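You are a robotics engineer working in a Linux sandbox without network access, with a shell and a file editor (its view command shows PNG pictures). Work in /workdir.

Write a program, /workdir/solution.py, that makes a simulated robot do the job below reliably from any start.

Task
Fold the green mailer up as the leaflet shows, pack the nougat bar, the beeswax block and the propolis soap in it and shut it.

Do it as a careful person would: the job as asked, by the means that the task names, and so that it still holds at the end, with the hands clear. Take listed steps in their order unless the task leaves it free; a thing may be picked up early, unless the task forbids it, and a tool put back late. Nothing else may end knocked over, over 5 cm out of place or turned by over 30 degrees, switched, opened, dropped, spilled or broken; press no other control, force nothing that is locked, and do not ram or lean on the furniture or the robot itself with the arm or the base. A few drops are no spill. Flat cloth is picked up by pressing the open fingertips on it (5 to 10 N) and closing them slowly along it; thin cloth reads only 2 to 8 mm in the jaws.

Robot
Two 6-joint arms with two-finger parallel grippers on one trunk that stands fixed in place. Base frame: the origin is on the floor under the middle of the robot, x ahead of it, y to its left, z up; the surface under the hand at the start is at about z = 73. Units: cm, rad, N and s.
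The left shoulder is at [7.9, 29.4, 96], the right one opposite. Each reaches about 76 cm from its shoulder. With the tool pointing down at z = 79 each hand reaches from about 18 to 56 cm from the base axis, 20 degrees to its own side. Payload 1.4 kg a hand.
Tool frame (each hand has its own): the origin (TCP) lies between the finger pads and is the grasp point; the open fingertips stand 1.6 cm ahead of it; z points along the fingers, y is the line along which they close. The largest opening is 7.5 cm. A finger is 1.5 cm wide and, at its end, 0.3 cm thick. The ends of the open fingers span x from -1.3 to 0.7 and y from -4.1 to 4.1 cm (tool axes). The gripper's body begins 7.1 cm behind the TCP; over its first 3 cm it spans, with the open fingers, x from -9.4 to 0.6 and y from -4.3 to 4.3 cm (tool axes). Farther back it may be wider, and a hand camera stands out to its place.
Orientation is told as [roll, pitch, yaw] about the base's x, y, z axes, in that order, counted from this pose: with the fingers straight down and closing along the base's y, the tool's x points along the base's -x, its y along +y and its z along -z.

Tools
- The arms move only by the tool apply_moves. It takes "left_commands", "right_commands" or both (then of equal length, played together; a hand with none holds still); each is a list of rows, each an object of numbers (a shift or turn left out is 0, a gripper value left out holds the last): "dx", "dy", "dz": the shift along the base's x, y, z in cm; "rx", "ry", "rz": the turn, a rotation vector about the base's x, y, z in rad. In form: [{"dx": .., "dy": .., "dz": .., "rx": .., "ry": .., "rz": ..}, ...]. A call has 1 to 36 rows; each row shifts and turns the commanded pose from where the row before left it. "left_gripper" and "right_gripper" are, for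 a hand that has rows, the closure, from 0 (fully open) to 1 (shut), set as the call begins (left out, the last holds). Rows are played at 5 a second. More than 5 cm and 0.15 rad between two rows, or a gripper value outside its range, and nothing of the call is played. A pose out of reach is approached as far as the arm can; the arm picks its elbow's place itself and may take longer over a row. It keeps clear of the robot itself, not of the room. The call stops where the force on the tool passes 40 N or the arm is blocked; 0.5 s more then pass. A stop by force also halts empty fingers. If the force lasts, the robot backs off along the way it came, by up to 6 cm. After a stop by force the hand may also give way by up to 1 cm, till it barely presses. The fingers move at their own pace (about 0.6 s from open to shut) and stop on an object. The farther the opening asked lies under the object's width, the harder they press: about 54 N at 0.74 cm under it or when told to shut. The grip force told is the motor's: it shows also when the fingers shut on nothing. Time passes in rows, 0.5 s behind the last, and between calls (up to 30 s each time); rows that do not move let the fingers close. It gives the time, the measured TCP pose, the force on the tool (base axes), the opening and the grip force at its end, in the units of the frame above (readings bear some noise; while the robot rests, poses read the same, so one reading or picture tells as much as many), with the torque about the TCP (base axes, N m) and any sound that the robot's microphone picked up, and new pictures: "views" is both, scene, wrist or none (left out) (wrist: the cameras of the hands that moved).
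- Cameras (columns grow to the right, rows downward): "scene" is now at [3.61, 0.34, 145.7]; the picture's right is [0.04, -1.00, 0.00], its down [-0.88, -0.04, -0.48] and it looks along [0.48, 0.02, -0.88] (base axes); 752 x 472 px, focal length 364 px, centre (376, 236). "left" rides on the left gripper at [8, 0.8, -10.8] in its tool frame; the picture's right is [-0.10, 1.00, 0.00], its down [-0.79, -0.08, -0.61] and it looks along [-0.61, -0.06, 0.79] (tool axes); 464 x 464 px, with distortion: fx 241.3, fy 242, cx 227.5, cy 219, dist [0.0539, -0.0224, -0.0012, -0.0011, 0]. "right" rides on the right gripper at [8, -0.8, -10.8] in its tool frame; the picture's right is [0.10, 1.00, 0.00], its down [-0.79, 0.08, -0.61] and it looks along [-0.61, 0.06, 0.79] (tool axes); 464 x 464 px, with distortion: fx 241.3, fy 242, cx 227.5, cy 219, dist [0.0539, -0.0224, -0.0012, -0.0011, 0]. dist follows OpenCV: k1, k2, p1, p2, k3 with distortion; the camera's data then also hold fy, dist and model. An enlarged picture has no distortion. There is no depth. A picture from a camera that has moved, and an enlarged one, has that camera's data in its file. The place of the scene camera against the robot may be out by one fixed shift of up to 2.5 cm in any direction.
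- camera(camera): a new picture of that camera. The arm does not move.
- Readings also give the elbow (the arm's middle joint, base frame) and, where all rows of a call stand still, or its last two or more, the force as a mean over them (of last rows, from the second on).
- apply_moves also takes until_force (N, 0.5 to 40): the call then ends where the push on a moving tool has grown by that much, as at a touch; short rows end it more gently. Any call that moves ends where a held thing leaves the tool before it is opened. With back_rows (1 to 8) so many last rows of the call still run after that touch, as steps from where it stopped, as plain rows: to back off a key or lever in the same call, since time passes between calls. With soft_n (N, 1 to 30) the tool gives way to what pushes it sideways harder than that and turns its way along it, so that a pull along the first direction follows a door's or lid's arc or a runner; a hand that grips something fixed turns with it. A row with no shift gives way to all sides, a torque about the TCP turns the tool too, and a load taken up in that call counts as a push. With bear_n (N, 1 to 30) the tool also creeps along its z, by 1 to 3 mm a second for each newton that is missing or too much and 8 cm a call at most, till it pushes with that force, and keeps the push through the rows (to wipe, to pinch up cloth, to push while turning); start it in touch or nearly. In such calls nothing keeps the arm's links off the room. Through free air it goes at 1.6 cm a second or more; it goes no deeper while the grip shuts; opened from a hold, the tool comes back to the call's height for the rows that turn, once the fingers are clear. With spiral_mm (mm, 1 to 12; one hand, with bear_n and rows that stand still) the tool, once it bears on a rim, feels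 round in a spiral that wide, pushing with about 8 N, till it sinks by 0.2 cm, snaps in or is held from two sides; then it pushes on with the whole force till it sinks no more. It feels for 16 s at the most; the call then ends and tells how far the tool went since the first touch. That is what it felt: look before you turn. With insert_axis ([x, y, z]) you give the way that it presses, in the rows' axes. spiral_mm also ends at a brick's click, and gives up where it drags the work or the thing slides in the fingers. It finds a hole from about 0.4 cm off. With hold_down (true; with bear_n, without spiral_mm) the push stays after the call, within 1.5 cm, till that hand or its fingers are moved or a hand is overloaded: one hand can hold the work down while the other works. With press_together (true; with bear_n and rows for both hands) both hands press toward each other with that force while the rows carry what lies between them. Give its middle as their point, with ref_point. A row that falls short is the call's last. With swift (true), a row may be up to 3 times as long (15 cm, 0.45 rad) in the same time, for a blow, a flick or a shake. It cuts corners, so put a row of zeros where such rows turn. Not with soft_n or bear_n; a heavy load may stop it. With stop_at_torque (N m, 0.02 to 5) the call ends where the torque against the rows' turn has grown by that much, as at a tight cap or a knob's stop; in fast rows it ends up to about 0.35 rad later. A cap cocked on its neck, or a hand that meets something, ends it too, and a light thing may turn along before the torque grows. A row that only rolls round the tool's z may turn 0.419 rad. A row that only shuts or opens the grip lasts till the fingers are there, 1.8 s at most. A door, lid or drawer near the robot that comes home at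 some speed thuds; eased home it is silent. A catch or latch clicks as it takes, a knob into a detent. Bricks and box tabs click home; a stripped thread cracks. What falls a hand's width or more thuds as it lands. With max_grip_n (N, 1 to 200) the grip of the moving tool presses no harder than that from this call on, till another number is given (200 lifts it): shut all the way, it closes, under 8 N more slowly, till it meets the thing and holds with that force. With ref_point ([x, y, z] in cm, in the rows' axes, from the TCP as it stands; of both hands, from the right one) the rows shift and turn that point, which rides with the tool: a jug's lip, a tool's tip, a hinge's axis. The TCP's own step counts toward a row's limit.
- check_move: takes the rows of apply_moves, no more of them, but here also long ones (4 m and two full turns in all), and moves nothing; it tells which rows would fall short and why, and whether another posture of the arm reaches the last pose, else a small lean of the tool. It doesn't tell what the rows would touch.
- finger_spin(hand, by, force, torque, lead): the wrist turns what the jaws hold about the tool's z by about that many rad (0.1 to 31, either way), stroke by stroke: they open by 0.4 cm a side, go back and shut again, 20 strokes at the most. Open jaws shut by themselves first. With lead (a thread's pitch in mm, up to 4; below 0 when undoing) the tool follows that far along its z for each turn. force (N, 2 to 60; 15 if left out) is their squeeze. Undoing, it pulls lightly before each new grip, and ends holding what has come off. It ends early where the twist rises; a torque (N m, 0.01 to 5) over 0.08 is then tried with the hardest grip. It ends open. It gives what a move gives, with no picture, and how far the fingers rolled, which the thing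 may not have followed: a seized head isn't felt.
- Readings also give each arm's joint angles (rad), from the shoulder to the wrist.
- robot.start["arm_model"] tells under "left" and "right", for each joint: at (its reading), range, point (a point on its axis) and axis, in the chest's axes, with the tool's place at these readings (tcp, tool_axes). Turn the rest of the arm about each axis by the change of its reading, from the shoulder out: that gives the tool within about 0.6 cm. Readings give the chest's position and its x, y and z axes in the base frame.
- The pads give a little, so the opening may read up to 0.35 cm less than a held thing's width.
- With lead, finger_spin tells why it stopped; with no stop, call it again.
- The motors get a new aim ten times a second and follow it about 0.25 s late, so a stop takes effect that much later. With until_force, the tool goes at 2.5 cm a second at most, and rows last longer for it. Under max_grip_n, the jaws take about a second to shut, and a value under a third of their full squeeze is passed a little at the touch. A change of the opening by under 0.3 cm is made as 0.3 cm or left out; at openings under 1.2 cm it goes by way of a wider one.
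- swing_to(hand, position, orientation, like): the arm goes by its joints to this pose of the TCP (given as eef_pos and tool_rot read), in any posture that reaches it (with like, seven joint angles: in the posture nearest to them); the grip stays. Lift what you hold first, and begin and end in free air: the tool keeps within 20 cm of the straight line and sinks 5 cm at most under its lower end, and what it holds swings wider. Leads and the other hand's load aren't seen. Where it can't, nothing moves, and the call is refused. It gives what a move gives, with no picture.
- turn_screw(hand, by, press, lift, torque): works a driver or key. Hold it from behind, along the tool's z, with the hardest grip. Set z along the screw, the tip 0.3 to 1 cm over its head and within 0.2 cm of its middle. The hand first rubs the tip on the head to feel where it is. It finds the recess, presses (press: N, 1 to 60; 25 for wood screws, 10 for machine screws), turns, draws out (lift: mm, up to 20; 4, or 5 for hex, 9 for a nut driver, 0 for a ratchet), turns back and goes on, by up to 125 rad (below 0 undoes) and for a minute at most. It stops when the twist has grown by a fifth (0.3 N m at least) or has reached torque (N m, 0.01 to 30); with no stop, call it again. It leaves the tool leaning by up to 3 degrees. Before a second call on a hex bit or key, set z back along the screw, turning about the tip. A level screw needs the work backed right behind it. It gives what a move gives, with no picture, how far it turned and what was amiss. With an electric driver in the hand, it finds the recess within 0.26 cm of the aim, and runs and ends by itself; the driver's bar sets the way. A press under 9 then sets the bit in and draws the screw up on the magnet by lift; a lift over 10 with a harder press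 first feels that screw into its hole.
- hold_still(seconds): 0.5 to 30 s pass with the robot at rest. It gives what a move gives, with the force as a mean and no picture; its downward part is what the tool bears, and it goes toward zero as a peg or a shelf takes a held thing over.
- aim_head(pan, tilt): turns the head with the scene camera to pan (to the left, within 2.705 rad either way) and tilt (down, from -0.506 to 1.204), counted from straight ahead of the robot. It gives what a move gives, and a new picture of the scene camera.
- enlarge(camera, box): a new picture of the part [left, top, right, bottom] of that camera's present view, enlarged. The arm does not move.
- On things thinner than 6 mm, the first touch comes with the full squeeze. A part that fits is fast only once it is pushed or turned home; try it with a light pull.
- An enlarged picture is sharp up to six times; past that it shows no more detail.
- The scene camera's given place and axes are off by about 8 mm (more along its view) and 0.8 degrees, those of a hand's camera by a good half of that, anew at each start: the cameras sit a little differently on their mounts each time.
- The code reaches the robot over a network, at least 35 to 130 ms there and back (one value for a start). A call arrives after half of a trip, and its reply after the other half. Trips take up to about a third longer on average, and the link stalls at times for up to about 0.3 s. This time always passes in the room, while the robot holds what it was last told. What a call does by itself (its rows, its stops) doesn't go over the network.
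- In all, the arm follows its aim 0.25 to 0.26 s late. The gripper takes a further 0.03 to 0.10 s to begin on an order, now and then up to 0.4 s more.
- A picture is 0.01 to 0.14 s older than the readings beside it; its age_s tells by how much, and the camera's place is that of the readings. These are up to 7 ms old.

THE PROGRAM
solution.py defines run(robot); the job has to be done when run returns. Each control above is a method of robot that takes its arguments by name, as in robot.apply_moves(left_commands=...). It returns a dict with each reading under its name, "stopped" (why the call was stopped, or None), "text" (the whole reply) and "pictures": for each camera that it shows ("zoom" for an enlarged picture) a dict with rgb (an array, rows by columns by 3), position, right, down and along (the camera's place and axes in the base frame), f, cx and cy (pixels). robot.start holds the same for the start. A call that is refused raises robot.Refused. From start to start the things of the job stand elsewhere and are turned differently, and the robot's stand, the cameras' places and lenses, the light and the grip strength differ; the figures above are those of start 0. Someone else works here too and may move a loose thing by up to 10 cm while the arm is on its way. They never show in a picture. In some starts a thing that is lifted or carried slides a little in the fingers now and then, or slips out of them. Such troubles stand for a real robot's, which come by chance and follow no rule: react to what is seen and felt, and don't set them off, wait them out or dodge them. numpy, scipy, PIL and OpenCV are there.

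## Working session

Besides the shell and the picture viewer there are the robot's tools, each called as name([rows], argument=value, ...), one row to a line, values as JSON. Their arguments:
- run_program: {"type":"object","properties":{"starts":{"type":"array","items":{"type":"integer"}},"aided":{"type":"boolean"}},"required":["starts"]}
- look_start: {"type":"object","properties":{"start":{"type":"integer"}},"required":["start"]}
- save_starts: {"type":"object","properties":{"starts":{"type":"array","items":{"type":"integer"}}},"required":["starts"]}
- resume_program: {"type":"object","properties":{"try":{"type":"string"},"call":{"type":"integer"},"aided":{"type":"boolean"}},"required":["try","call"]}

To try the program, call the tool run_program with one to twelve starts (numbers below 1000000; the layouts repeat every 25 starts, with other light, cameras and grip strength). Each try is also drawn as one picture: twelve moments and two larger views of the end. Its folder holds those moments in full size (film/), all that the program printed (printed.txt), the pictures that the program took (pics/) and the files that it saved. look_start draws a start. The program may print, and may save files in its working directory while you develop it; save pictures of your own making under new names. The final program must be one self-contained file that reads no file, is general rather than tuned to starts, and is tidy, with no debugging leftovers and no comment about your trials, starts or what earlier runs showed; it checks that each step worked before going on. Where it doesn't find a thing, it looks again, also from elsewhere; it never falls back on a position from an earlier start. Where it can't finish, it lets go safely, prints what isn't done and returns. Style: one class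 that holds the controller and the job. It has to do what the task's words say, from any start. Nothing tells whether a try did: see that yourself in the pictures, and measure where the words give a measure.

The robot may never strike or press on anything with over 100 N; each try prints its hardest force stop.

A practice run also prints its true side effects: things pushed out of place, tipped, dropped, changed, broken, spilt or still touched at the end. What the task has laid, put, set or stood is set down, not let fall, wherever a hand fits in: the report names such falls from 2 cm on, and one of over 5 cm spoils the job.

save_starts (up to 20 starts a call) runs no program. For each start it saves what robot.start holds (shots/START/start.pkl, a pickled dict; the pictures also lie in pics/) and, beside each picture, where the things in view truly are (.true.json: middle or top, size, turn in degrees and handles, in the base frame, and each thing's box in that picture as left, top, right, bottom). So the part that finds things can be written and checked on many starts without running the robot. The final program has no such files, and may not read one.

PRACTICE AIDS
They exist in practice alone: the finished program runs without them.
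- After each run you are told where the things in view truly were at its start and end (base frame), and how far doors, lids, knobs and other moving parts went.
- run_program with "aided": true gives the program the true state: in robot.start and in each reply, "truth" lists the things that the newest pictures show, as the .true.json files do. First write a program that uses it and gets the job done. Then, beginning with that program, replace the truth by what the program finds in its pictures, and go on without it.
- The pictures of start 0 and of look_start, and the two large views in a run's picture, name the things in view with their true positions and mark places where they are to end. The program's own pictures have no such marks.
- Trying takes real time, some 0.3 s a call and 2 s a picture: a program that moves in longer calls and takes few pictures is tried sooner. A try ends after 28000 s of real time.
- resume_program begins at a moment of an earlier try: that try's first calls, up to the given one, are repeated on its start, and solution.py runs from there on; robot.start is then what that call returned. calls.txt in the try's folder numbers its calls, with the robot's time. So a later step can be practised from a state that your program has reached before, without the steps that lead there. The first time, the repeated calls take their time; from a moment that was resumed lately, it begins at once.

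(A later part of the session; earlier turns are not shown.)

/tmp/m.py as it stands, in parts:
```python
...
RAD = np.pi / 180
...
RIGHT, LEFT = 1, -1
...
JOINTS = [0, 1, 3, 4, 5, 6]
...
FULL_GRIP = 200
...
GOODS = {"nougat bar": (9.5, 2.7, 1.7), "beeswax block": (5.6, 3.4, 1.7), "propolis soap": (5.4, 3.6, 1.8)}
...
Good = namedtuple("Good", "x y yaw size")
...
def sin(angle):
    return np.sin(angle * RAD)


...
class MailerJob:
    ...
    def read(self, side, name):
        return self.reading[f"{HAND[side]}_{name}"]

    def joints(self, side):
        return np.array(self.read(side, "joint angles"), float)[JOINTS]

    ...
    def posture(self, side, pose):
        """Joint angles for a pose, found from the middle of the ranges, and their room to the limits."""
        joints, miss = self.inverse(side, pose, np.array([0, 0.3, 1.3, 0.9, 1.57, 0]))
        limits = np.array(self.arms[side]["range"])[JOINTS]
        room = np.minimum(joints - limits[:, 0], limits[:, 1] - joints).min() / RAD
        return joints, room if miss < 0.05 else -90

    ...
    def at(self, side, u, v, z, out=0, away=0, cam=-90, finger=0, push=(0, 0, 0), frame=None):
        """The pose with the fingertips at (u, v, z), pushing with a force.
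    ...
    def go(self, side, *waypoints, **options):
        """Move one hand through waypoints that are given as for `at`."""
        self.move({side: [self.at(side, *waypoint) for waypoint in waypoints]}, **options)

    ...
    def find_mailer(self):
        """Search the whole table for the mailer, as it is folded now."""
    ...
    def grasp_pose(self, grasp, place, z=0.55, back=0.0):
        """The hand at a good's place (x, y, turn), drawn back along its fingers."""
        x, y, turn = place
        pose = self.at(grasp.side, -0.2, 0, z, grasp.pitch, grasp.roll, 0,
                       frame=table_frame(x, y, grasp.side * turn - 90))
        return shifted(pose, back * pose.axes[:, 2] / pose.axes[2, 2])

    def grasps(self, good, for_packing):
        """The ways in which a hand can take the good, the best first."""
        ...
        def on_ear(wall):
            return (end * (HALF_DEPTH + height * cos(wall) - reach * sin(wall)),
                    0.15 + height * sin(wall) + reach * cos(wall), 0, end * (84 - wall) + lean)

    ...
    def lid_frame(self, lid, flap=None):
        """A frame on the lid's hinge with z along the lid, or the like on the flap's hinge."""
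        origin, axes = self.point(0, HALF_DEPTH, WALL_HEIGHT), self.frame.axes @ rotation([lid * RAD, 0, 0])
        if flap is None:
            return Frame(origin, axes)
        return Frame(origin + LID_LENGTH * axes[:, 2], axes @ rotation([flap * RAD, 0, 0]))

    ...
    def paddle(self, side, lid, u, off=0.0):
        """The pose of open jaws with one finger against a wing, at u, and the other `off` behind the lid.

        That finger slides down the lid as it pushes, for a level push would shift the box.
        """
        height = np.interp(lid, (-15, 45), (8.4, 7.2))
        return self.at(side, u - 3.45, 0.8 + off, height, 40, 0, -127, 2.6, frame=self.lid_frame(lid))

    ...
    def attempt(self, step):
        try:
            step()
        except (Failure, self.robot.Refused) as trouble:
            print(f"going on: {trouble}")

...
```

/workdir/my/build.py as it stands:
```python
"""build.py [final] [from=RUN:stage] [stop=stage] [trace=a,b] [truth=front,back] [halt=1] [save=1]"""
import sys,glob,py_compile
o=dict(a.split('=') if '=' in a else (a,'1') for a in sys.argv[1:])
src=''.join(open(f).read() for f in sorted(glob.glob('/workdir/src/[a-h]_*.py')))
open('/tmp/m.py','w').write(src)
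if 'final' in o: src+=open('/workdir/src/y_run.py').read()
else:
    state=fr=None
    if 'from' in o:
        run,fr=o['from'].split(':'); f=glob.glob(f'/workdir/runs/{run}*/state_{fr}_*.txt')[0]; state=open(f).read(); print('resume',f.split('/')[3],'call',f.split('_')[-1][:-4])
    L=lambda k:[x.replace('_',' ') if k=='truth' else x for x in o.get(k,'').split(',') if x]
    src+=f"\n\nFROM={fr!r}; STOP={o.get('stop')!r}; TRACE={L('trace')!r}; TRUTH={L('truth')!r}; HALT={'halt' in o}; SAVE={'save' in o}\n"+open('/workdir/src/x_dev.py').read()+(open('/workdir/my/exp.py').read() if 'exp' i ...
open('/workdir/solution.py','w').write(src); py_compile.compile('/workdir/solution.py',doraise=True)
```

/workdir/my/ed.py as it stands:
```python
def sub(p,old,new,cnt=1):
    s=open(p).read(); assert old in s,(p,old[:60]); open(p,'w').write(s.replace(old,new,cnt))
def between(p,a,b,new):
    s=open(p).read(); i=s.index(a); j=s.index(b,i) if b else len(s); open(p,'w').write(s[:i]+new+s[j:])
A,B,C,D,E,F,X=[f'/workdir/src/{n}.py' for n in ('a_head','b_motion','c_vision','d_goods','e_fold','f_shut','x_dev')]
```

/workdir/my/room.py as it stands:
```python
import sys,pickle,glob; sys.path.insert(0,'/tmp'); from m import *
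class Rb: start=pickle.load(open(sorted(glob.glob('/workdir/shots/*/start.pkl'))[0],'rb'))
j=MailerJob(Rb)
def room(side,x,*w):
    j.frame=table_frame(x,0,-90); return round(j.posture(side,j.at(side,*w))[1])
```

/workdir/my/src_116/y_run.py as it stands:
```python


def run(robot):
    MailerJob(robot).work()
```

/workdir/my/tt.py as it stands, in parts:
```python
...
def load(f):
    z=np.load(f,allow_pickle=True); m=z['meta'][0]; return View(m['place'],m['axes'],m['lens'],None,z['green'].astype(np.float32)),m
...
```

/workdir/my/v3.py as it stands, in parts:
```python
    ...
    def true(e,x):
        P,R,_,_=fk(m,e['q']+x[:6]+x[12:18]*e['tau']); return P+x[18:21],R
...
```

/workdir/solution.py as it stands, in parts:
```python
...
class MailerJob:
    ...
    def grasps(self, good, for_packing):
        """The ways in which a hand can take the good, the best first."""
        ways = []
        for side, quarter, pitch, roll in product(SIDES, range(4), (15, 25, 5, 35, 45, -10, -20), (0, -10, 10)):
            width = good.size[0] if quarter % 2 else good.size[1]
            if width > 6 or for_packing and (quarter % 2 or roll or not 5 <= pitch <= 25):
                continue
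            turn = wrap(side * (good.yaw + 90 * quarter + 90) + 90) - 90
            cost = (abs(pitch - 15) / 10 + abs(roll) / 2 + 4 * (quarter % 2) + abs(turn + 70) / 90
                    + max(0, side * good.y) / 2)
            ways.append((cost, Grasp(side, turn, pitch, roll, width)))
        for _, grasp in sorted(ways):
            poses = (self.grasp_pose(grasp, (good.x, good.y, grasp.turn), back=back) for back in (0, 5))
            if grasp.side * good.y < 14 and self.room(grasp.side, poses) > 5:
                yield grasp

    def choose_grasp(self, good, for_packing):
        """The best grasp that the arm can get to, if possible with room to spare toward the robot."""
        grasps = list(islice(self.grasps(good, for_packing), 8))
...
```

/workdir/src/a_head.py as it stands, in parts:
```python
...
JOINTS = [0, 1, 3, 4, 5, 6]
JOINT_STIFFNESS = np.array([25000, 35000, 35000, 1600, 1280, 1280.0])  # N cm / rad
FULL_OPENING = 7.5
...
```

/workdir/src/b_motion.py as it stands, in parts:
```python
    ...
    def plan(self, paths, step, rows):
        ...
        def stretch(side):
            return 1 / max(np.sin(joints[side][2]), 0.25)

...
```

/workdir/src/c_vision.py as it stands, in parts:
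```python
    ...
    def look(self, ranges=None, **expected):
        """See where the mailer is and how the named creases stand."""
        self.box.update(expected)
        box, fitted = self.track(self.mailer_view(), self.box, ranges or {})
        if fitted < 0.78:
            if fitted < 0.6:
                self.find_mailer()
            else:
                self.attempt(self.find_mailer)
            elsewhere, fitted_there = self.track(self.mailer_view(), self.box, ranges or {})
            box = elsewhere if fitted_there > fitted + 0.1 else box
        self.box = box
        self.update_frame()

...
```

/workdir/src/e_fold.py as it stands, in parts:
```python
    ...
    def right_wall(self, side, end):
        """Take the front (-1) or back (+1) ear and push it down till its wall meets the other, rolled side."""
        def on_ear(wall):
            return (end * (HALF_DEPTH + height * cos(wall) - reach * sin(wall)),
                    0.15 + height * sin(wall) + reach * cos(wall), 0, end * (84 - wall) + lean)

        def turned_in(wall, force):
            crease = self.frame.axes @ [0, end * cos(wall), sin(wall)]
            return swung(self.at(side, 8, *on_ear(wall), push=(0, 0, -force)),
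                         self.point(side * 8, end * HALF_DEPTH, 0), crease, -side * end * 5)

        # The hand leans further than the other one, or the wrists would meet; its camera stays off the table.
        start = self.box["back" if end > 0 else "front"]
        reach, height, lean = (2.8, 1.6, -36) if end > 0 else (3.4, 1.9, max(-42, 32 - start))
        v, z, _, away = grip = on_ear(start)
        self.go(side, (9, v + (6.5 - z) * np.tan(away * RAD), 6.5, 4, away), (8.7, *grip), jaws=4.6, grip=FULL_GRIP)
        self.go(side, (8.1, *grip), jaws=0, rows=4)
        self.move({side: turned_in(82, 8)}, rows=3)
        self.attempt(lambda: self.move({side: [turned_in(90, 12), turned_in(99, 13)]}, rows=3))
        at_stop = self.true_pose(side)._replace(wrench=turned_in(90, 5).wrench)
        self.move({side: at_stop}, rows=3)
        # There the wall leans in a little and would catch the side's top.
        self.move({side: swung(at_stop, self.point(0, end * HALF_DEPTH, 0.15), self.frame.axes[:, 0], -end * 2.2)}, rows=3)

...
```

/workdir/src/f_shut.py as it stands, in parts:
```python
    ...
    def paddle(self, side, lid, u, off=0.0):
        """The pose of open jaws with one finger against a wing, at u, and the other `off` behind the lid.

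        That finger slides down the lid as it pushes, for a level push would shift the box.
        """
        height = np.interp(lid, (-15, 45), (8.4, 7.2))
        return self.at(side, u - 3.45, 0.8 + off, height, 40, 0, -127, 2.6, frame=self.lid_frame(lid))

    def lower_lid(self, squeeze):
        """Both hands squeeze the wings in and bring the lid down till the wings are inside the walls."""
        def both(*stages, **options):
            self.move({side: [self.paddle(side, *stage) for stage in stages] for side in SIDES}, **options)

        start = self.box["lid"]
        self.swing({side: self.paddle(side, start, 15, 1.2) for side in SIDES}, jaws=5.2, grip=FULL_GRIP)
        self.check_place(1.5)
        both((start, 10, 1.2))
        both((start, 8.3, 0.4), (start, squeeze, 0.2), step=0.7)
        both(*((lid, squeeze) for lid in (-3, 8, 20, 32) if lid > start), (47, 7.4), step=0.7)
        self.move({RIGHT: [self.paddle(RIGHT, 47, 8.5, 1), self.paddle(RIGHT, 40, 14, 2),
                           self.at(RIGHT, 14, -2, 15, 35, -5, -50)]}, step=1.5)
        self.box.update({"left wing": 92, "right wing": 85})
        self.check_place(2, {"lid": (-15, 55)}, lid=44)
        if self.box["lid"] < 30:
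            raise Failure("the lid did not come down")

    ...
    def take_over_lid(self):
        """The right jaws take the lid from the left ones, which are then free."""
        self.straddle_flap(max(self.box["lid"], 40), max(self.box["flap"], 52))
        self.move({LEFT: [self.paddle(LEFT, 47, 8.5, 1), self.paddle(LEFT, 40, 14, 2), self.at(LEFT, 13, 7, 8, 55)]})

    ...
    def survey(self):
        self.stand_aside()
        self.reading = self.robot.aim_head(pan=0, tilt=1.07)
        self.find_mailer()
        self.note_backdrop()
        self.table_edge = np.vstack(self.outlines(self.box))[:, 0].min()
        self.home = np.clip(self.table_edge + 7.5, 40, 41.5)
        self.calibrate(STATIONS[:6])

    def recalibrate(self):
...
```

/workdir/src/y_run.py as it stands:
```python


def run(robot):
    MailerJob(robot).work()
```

```bash
cd /workdir && cat > /tmp/e.py <<'E'
exec(open('my/ed.py').read())
sub(F,'''        height = np.interp(lid, (-15, 45), (8.4, 7.2))
        return self.at(side, u - 3.45, 0.8 + off, height, 40, 0, -127, 2.6, frame=self.lid_frame(lid))
''','''        height, force = np.interp(lid, (-15, 45), (8.4, 7.2)), 0 if off else np.interp(lid, (0, 40), (0.5, 2))
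        return self.at(side, u - 3.45, 0.8 + off, height, 40, 0, -127, 2.6, (0, -force, 0), self.lid_frame(lid))
''')
sub(F,'(47, 7.4), step=0.7)','(48, 7.4), step=0.7)')
sub(F,'self.paddle(RIGHT, 47, 8.5, 1)','self.paddle(RIGHT, 48, 8.5, 1)')
sub(F,'self.paddle(LEFT, 47, 8.5, 1)','self.paddle(LEFT, 48, 8.5, 1)')
sub(F,'if self.box["lid"] < 30:','if self.box["lid"] < 27:')
sub(C,'''            if fitted < 0.6:
                self.find_mailer()
            else:
                self.attempt(self.find_mailer)
''','''            try:
                self.find_mailer()
            except Failure:
                if fitted < 0.6:
                    raise
''')
E
python /tmp/e.py; grep -n -E "STOP|LET|square_walls|WALLS" runs/147_start111/log.txt | cut -c1-200 | head -20; n=$(grep -m1 -oP "STOP \K\d+(?= right_wall)" runs/147_start111/log.txt); grep -E "^ *$n\b" runs/147_start111/calls.txt | cut -c1-300; ls runs/147_start111 runs/147_start111/pics | head -30 | tr '\n' ' '
```

```text
43:  WALLS 244 rolled F=82.9 B=59.4 Rt=75.6 t 0
44: L248 square_walls:1416 [40.7,-0.3,-89.2] 0.99 d[0.5,-0.7,-0.2] F=81/81 B=58/60 Ri(85/76)
45:  WALLS 255 righted F=76.4 B=90.8 Rt=69.0 t 0
46: L261 square_walls:1420 [40.6,-0.6,-88.9] 0.95 d[0.7,-0.8,-0.9] t1 F=80/78 Lfe(77/66) Lbe(74/85) Lo(41/33)
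47:  STOP 262 right_wall:1397 stopped in row 10 (left hand): the force on the tool passed its limit at 40 N (the readings are from after the stop); the commanded pose is now the measured one []
48: LET GO 262 Failure('a move was stopped (stopped in row 10 (left hand): the force on the tool passed its limit at 40 N (the readings are from after the stop); the commanded pose is now the measured
49:  STOP 265 withdraw:1793 None ["row 5 (row 5: the arm would meet the robot's body; short by 0.6 cm and 0.0 rad)"]
52:  STOP 285 roll_side:1370 stopped in row 4 (right hand): the held thing left the tool; the commanded pose is now the measured one []
53:  WALLS 289 rolled F=83.5 B=60.5 Rt=59.1 t 0
54: L293 square_walls:1416 [41.7,-0.8,-91.9] 0.99 d[0.5,-0.7,0.1] F=84/83 B=59/60 Rt(75/59) Ri(85/95) Rw(0/15)
55:  WALLS 300 righted F=76.5 B=90.5 Rt=59.9 t 0
56: L306 square_walls:1420 [42.0,-1.4,-91.5] 0.95 d[0.8,-0.9,-0.5] t1 F=80/78 L(-16/-37) Lfe(77/63) Lbe(74/82)
57:  WALLS 313 righted F=91.8 B=85.4 Rt=65.7 t 2
59:  WALLS 322 pushed F=91.1 B=86.6 Rt=83.3 t 0
63:  WALLS 354 rolled F=90.0 B=87.6 t 0
65:  WALLS 364 pushed F=90.1 B=89.0 Rt=82.1 t 0
262 374.2 s apply_moves
runs/147_start111: calls.txt film film.png log.txt pics printed.txt solution.py state_clear_table_25.txt state_crease_lid_427.txt state_face_front_141.txt state_fold_ears_and_sides_159.txt state_fold_ends_99.txt state_lay_sideways_56.txt state_lock_sides_226.txt state_pack_goods_376.txt state_recalibrate_80.txt state_shut_lid_455.txt state_survey_0.txt  runs/147_start111/pics: 000_left.json 000_left.png 000_right.json 000_right.png 000_scene.json 000_scene.png 002_scene.json 002_scene.png 003_scene.json 
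```

```bash
cd /workdir && python my/build.py from=147_start111:lock_sides stop=pack_goods halt save
```

```text
resume 147_start111 call 226
```

resume_program(try="147_start111", call=226, aided=true)

```text
start 111: the program ran to its end; ended at 452 s after 99 calls; force stops 0; side effects: none; picture: runs/150_start111/film.png
truly, at the start (base frame, cm): green mailer middle [34.9, -1.8, 73.1], turned -116.0 degrees; nougat bar middle [31.6, 40.8, 73.8], turned -143.0 degrees; green mailer inside top [35.3, -2.0, 73.3], turned -116.0 degrees; beeswax block middle [23.9, 26.4, 73.8], turned -142.0 degrees; propolis soap middle [37.1, -26.1, 73.9], turned -17.0 degrees; green mailer right outer wall middle [30.2, -11.4, 73.1], turned to -0.0 degrees (shut 90.0, open 0.0); green mailer right wall top middle [28.9, -13.9, 73.1], turned to -0.0 degrees (shut 90.0, open 0.0); green mailer right back ear middle [36.7, -13.8, 73.1], turned to 0.0 degrees (shut 90.0, open 0.0); green mailer right front ear middle [24.3, -7.7, 73.1], turned to -0.0 degrees (shut 90.0, open 0.0); green mailer right inner wall middle [27.8, -16.3, 73.1], turned to 0.0 degrees (shut 90.0, open 0.0); green mailer back wall middle [41.2, -4.9, 73.1], turned to -0.0 degrees (shut 90.0, open 0.0); green mailer front wall middle [28.6, 1.3, 73.1], turned to 0.0 degrees (shut 90.0, open 0.0); green mailer right lid wing middle [43.5, -15.9, 73.1], turned to 0.0 degrees (shut 90.0, open 0.0); green mailer lid middle [47.4, -7.9, 73.1], turned to -0.0 degrees (shut 90.0, open 0.0); green mailer left inner wall middle [42.0, 12.7, 73.1], turned to 0.0 degrees (shut 90.0, open 0.0); green mailer left outer wall middle [39.6, 7.9, 73.1], turned to -0.0 degrees (shut 90.0, open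 0.0)
truly, at the end (base frame, cm): green mailer middle [41.4, -0.2, 73.1], turned -83.0 degrees; nougat bar middle [31.6, 40.8, 73.8], turned -143.0 degrees; green mailer inside top [41.8, -0.1, 73.3], turned -83.0 degrees; beeswax block middle [45.4, 36.9, 73.8], turned 165.0 degrees; propolis soap middle [39.7, -35.9, 73.9], turned 15.0 degrees; green mailer right wall top middle [42.4, -8.1, 77.9], turned to 93.5 degrees (shut 90.0, open 0.0); green mailer left lid wing middle [46.4, 9.4, 82.3], turned to 0.3 degrees (shut 90.0, open 0.0); green mailer right lid wing middle [48.2, -8.2, 82.4], turned to 18.8 degrees (shut 90.0, open 0.0); green mailer left wall top middle [40.3, 7.8, 77.9], turned to 94.1 degrees (shut 90.0, open 0.0); green mailer right outer wall middle [42.4, -8.5, 75.6], turned to 89.4 degrees (shut 90.0, open 0.0); green mailer right inner wall middle [42.3, -7.7, 75.6], turned to 85.6 degrees (shut 90.0, open 0.0); green mailer left outer wall middle [40.3, 8.1, 75.6], turned to 89.4 degrees (shut 90.0, open 0.0); green mailer left front ear middle [37.7, 7.4, 75.4], turned to 89.3 degrees (shut 90.0, open 0.0); green mailer left inner wall middle [40.4, 7.4, 75.6], turned to 85.1 degrees (shut 90.0, open 0.0); green mailer left back ear middle [43.0, 8.1, 75.4], turned to 89.3 degrees (shut 90.0, open 0.0); green mailer front wall middle [36.7, -0.8, 75.5], turned to 89.6 degrees (shut 90.0, open 0.0)
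truly, parts that move: green mailer right outer wall turns from 90 (shut) to 0 (open) degrees: -0 at the start, -0 to 92.5 on the way, 89.4 at the end; green mailer right wall top turns from 90 (shut) to 0 (open) degrees: -0 at the start, -0 to 94.6 on the way, 93.5 at the end; green mailer right back ear turns from 90 (shut) to 0 (open) degrees: 0 at the start, -10.4 to 137 on the way, 89.3 at the end; green mailer right front ear turns from 90 (shut) to 0 (open) degrees: -0 at the start, -15.3 to 149.8 on the way, 89.3 at the end; green mailer right inner wall turns from 90 (shut) to 0 (open) degrees: 0 at the start, 0 to 111 on the way, 85.6 at the end; green mailer back wall turns from 90 (shut) to 0 (open) degrees: -0 at the start, -0 to 139.5 on the way, 89.4 at the end; green mailer front wall turns from 90 (shut) to 0 (open) degrees: 0 at the start, 0 to 142.7 on the way, 89.6 at the end; green mailer right lid wing turns from 90 (shut) to 0 (open) degrees: 0 at the start, 0 to 18.8 on the way, 18.8 at the end
```

```bash
cd /workdir && cut -c1-150 runs/150_start111/log.txt | head -14; ls runs/150_start111/pics | tail -3
```

```text
== lock_sides call 226 t 0
 L231 take_front_wall:1271 [40.7,-0.3,-90.4] 0.99 d[0.6,-0.6,-0.4] t1
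  WALLS 244 rolled F=82.8 B=59.5 Rt=75.5 t 0
 L248 square_walls:1417 [40.7,-0.0,-89.2] 0.99 d[0.5,-0.7,-0.2] F=83/82 B=58/60 Ri(85/75)
  WALLS 256 righted F=76.0 B=91.4 Rt=69.4 t 0
 L262 square_walls:1421 [40.8,-0.2,-89.2] 0.96 d[0.7,-0.8,-0.2] t1 F=79/78 Lfe(77/68) Rw(0/8)
  WALLS 271 righted F=90.0 Rt=69.2 t 1
  heard click push_tab_home:1434
  WALLS 280 pushed F=89.4 B=89.2 Rt=89.4 t 1
 L286 look_at_sides:1482 [40.7,0.1,-86.3] 0.99 d[0.5,-0.7,-0.3] F=90 B=92 L=-24 Lbe(74/82) Lo=35/35 Rw(0/13)
 L290 lock_side:1449 [40.7,0.5,-86.6] 0.98 d[0.5,-0.6,-0.6] Rw(0/13)
  WALLS 302 rolled F=89.4 B=89.2 Rt=89.7 t 0
  heard click push_tab_home:1434
  WALLS 312 pushed F=89.6 B=89.4 Rt=88.2 t 0
363_zoom.png
364_scene.json
364_scene.png
```

```bash
cd /workdir && cat > /tmp/e.py <<'E'
exec(open('my/ed.py').read())
sub(E,'''(3.4, 1.9, max(-42, 32 - start))
        v, z, _, away = grip = on_ear(start)
        self.go(side, (9, v + (6.5 - z) * np.tan(away * RAD), 6.5, 4, away), (8.7, *grip), jaws=4.6, grip=FULL_GRIP)
''','''(3.4, 2.2, max(-42, 32 - start))
        v, _, _, away = grip = on_ear(start)
        self.go(side, (9, v - 1, 7, 4, away), (8.7, *grip), jaws=4.6, grip=FULL_GRIP)
''')
E
python /tmp/e.py; sed -n '/== clear_table/,/== lay_sideways/p' runs/147_start104/log.txt | cut -c1-130 | head -40
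```

```text
== clear_table call 25 t 25.4
 G26 locate_good:868 nou [44.9,20.3,165.0]  d[0.7,0.5,0.0] 
 G27 locate_good:868 bee [32.3,19.4,96.0]  d[0.7,0.6,-2.0] 
 G28 locate_good:868 pro [59.9,-30.7,75.0]  d[0.8,0.5,0.0] 
 G32 approach:932 pro [61.9,-29.6,71.0]  d[2.8,1.6,-4.0] 
  limit approach:939 right 3 -0.9
 G38 approach:932 pro [61.0,-30.3,74.0]  d[1.9,0.9,-1.0] 
  STOP 40 take:948 stopped in row 12 (right hand): the force on the tool changed by as much as was asked; the commanded pose now l
 LET GO 40 Failure("a move was stopped (stopped in row 12 (right hand): the force on the tool changed by as much as was asked; the
 G47 locate_good:868 pro None  [59.1,-31.2,73.9] 
 G49 locate_good:871 pro [59.8,-30.9,75.0]  d[0.7,0.3,0.0] 
 G53 approach:932 pro [61.4,-30.4,75.0]  d[2.3,0.8,0.0] 
  STOP 55 take:948 stopped in row 23 (right hand): the force on the tool changed by as much as was asked; the commanded pose now l
 LET GO 55 Failure("a move was stopped (stopped in row 23 (right hand): the force on the tool changed by as much as was asked; the
  DESYNC 61 let_go:1805 right [2.0,2.96]
 G62 locate_good:868 pro None  [59.1,-31.2,73.9] 
 G64 locate_good:871 pro [59.8,-30.8,77.0]  d[0.7,0.3,2.0] 
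 G67 approach:932 pro [60.3,-30.9,76.0]  d[1.2,0.3,1.0] 
  STOP 69 take:948 stopped in row 8 (right hand): the force on the tool changed by as much as was asked; the commanded pose now li
 LET GO 69 Failure("a move was stopped (stopped in row 8 (right hand): the force on the tool changed by as much as was asked; the 
 G76 locate_good:868 pro None  [59.1,-31.2,73.9] 
 G78 locate_good:871 pro [59.8,-30.8,73.0]  d[0.7,0.3,-2.0] 
 G82 approach:932 pro [60.7,-30.4,73.0]  d[1.6,0.8,-2.0] 
 G94 approach:932 nou [44.6,20.5,165.0]  d[0.4,0.7,0.0] 
 G106 approach:932 bee [32.1,19.1,98.0]  d[0.5,0.3,0.0] 
  STOP 111 park:1018 stopped in row 5 (left hand): the held thing left the tool; the commanded pose is now the measured one []
 LET GO 111 Failure('a move was stopped (stopped in row 5 (left hand): the held thing left the tool; the commanded pose is now the
 G119 locate_good:868 bee [33.3,25.5,108.0]  d[0.5,0.6,0.0] 
 G122 approach:932 bee [33.1,25.4,107.0]  d[0.3,0.5,-1.0] 
== lay_sideways call 131 t 229.5
```

```bash
cd /workdir && python my/build.py >/dev/null; cat > /tmp/t1.py <<'E'
exec(open('my/room.py').read())
import json
print(np.round(np.array(j.arms[1]['range'])[JOINTS],2).tolist())
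for f in sorted(glob.glob('/workdir/shots/*/pics/*scene.true.json')):
    T=json.load(open(f)); T=T if isinstance(T,list) else T.get('things',T)
    for t in T:
        if t['name'] in GOODS and t['centre'][0]>49:
            g=Good(*t['centre'][:2],t['yaw'],GOODS[t['name']])
            L=list(islice(j.grasps(g,False),40))
            el=lambda G,b:round(float(j.posture(G.side,j.grasp_pose(G,(g.x,g.y,G.turn),back=b))[0][2]),2)
            best=max(L,key=lambda G:el(G,0))
            print(f.split('/')[3],t['name'][:3],t['centre'][:2],[(round(G.turn),G.pitch,G.roll,G.width,el(G,0),el(G,4)) for G in (L[0],best)])
E
python /tmp/t1.py | sort -k3 | awk '!s[$3$4]++' | cut -c1-150
```

```text
[[-2.58, 3.02], [-1.54, 2.06], [0.03, 3.05], [-1.54, 1.54], [0.03, 3.11], [-2.06, 2.06]]
23 nou [49.3, 27.2] [(-136, 15, 0, 2.7, 1.6, 1.6), (-136, 45, 10, 2.7, 2.17, 2.26)]
2 nou [49.7, 27.1] [(-140, 15, 0, 2.7, 1.56, 1.57), (-140, 45, 10, 2.7, 2.12, 2.19)]
18 bee [50.0, 23.9] [(-114, 15, 0, 3.4, 1.56, 1.58), (-114, 45, 10, 3.4, 2.24, 2.39)]
207 nou [50.1, 41.1] [(-102, 15, 0, 2.7, 1.51, 1.54), (-102, 45, 0, 2.7, 2.21, 2.38)]
12 pro [51.4, -26.0] [(-134, 15, 0, 3.6, 1.46, 1.46), (-44, 45, -10, 5.4, 2.14, 2.26)]
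22 bee [52.1, 24.9] [(-16, 15, 0, 3.4, 1.36, 1.35), (-106, 45, 0, 5.6, 2.11, 2.26)]
206 bee [52.2, 7.9] [(-62, 15, 0, 3.4, 1.07, 1.12), (-62, 45, 0, 3.4, 1.93, 2.12)]
19 bee [53.4, 25.9] [(6, 15, 0, 3.4, 1.2, 1.15), (-84, 45, 0, 5.6, 2.11, 2.29)]
21 bee [54.6, 20.1] [(-158, 15, 0, 3.4, 1.06, 1.02), (-68, 45, -10, 5.6, 2.02, 2.21)]
15 bee [56.5, 21.8] [(-81, 15, 0, 3.4, 1.07, 1.13), (-81, 45, 0, 3.4, 1.93, 2.12)]
203 pro [57.5, -19.3] [(-147, 15, 0, 3.6, 0.75, 0.73), (-57, 45, -10, 5.4, 1.86, 2.06)]
10 bee [58.7, 29.0] [(-68, 15, 0, 3.4, 0.9, 0.96), (-68, 45, -10, 3.4, 1.86, 2.06)]
204 pro [59.1, -31.2] [(-15, 15, 0, 3.6, 0.61, 0.55), (-105, 45, 10, 5.4, 1.84, 2.04)]
203 nou [59.1, 16.4] [(-29, 15, 0, 2.7, 0.4, 0.49), (-29, 45, -10, 2.7, 1.61, 1.75)]
0 bee [60.1, 24.6] [(-43, 15, 0, 3.4, 0.58, 0.64), (-43, 45, -10, 3.4, 1.68, 1.84)]
18 nou [63.6, 17.9] [(-103, 25, 0, 2.7, 0.57, 0.79), (-103, 45, 10, 2.7, 1.49, 1.72)]
```

```bash
cd /workdir && cat > /tmp/e.py <<'E'
exec(open('my/ed.py').read())
sub(D,'''            poses = (self.grasp_pose(grasp, (good.x, good.y, grasp.turn), back=back) for back in (0, 5))
            if grasp.side * good.y < 14 and self.room(grasp.side, poses) > 5:
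                yield grasp
''','''            poses = (self.grasp_pose(grasp, (good.x, good.y, grasp.turn), back=back) for back in (0, 5))
            postures = (self.posture(grasp.side, pose) for pose in poses)
            # An arm that is nearly straight is not where its readings say.
            if grasp.side * good.y < 14 and all(room > 5 and joints[ELBOW] > 0.9 for joints, room in postures):
                yield grasp
''')
sub(A,'JOINT_STIFFNESS =','ELBOW = 2\nJOINT_STIFFNESS =')
sub(B,'np.sin(joints[side][2])','np.sin(joints[side][ELBOW])')
E
python /tmp/e.py; python my/build.py; python /tmp/t1.py | sort -k3 | awk '!s[$3$4]++' | cut -c1-80 | tail -6
```

```text
203 pro [57.5, -19.3] [(-147, 25, 0, 3.6, 0.94, 0.93), (-57, 45, -10, 5.4, 1.86,
10 bee [58.7, 29.0] [(-68, 25, 0, 3.4, 1.29, 1.38), (-68, 45, -10, 3.4, 1.86, 2.
204 pro [59.1, -31.2] [(-105, 25, 0, 5.4, 1.28, 1.38), (-105, 45, 10, 5.4, 1.84,
203 nou [59.1, 16.4] [(-29, 25, 0, 2.7, 0.95, 1.02), (-29, 45, -10, 2.7, 1.61, 1
0 bee [60.1, 24.6] [(-43, 25, 0, 3.4, 1.04, 1.12), (-43, 45, -10, 3.4, 1.68, 1.8
18 nou [63.6, 17.9] [(-103, 35, 0, 2.7, 1.09, 1.27), (-103, 45, 10, 2.7, 1.49, 1
```

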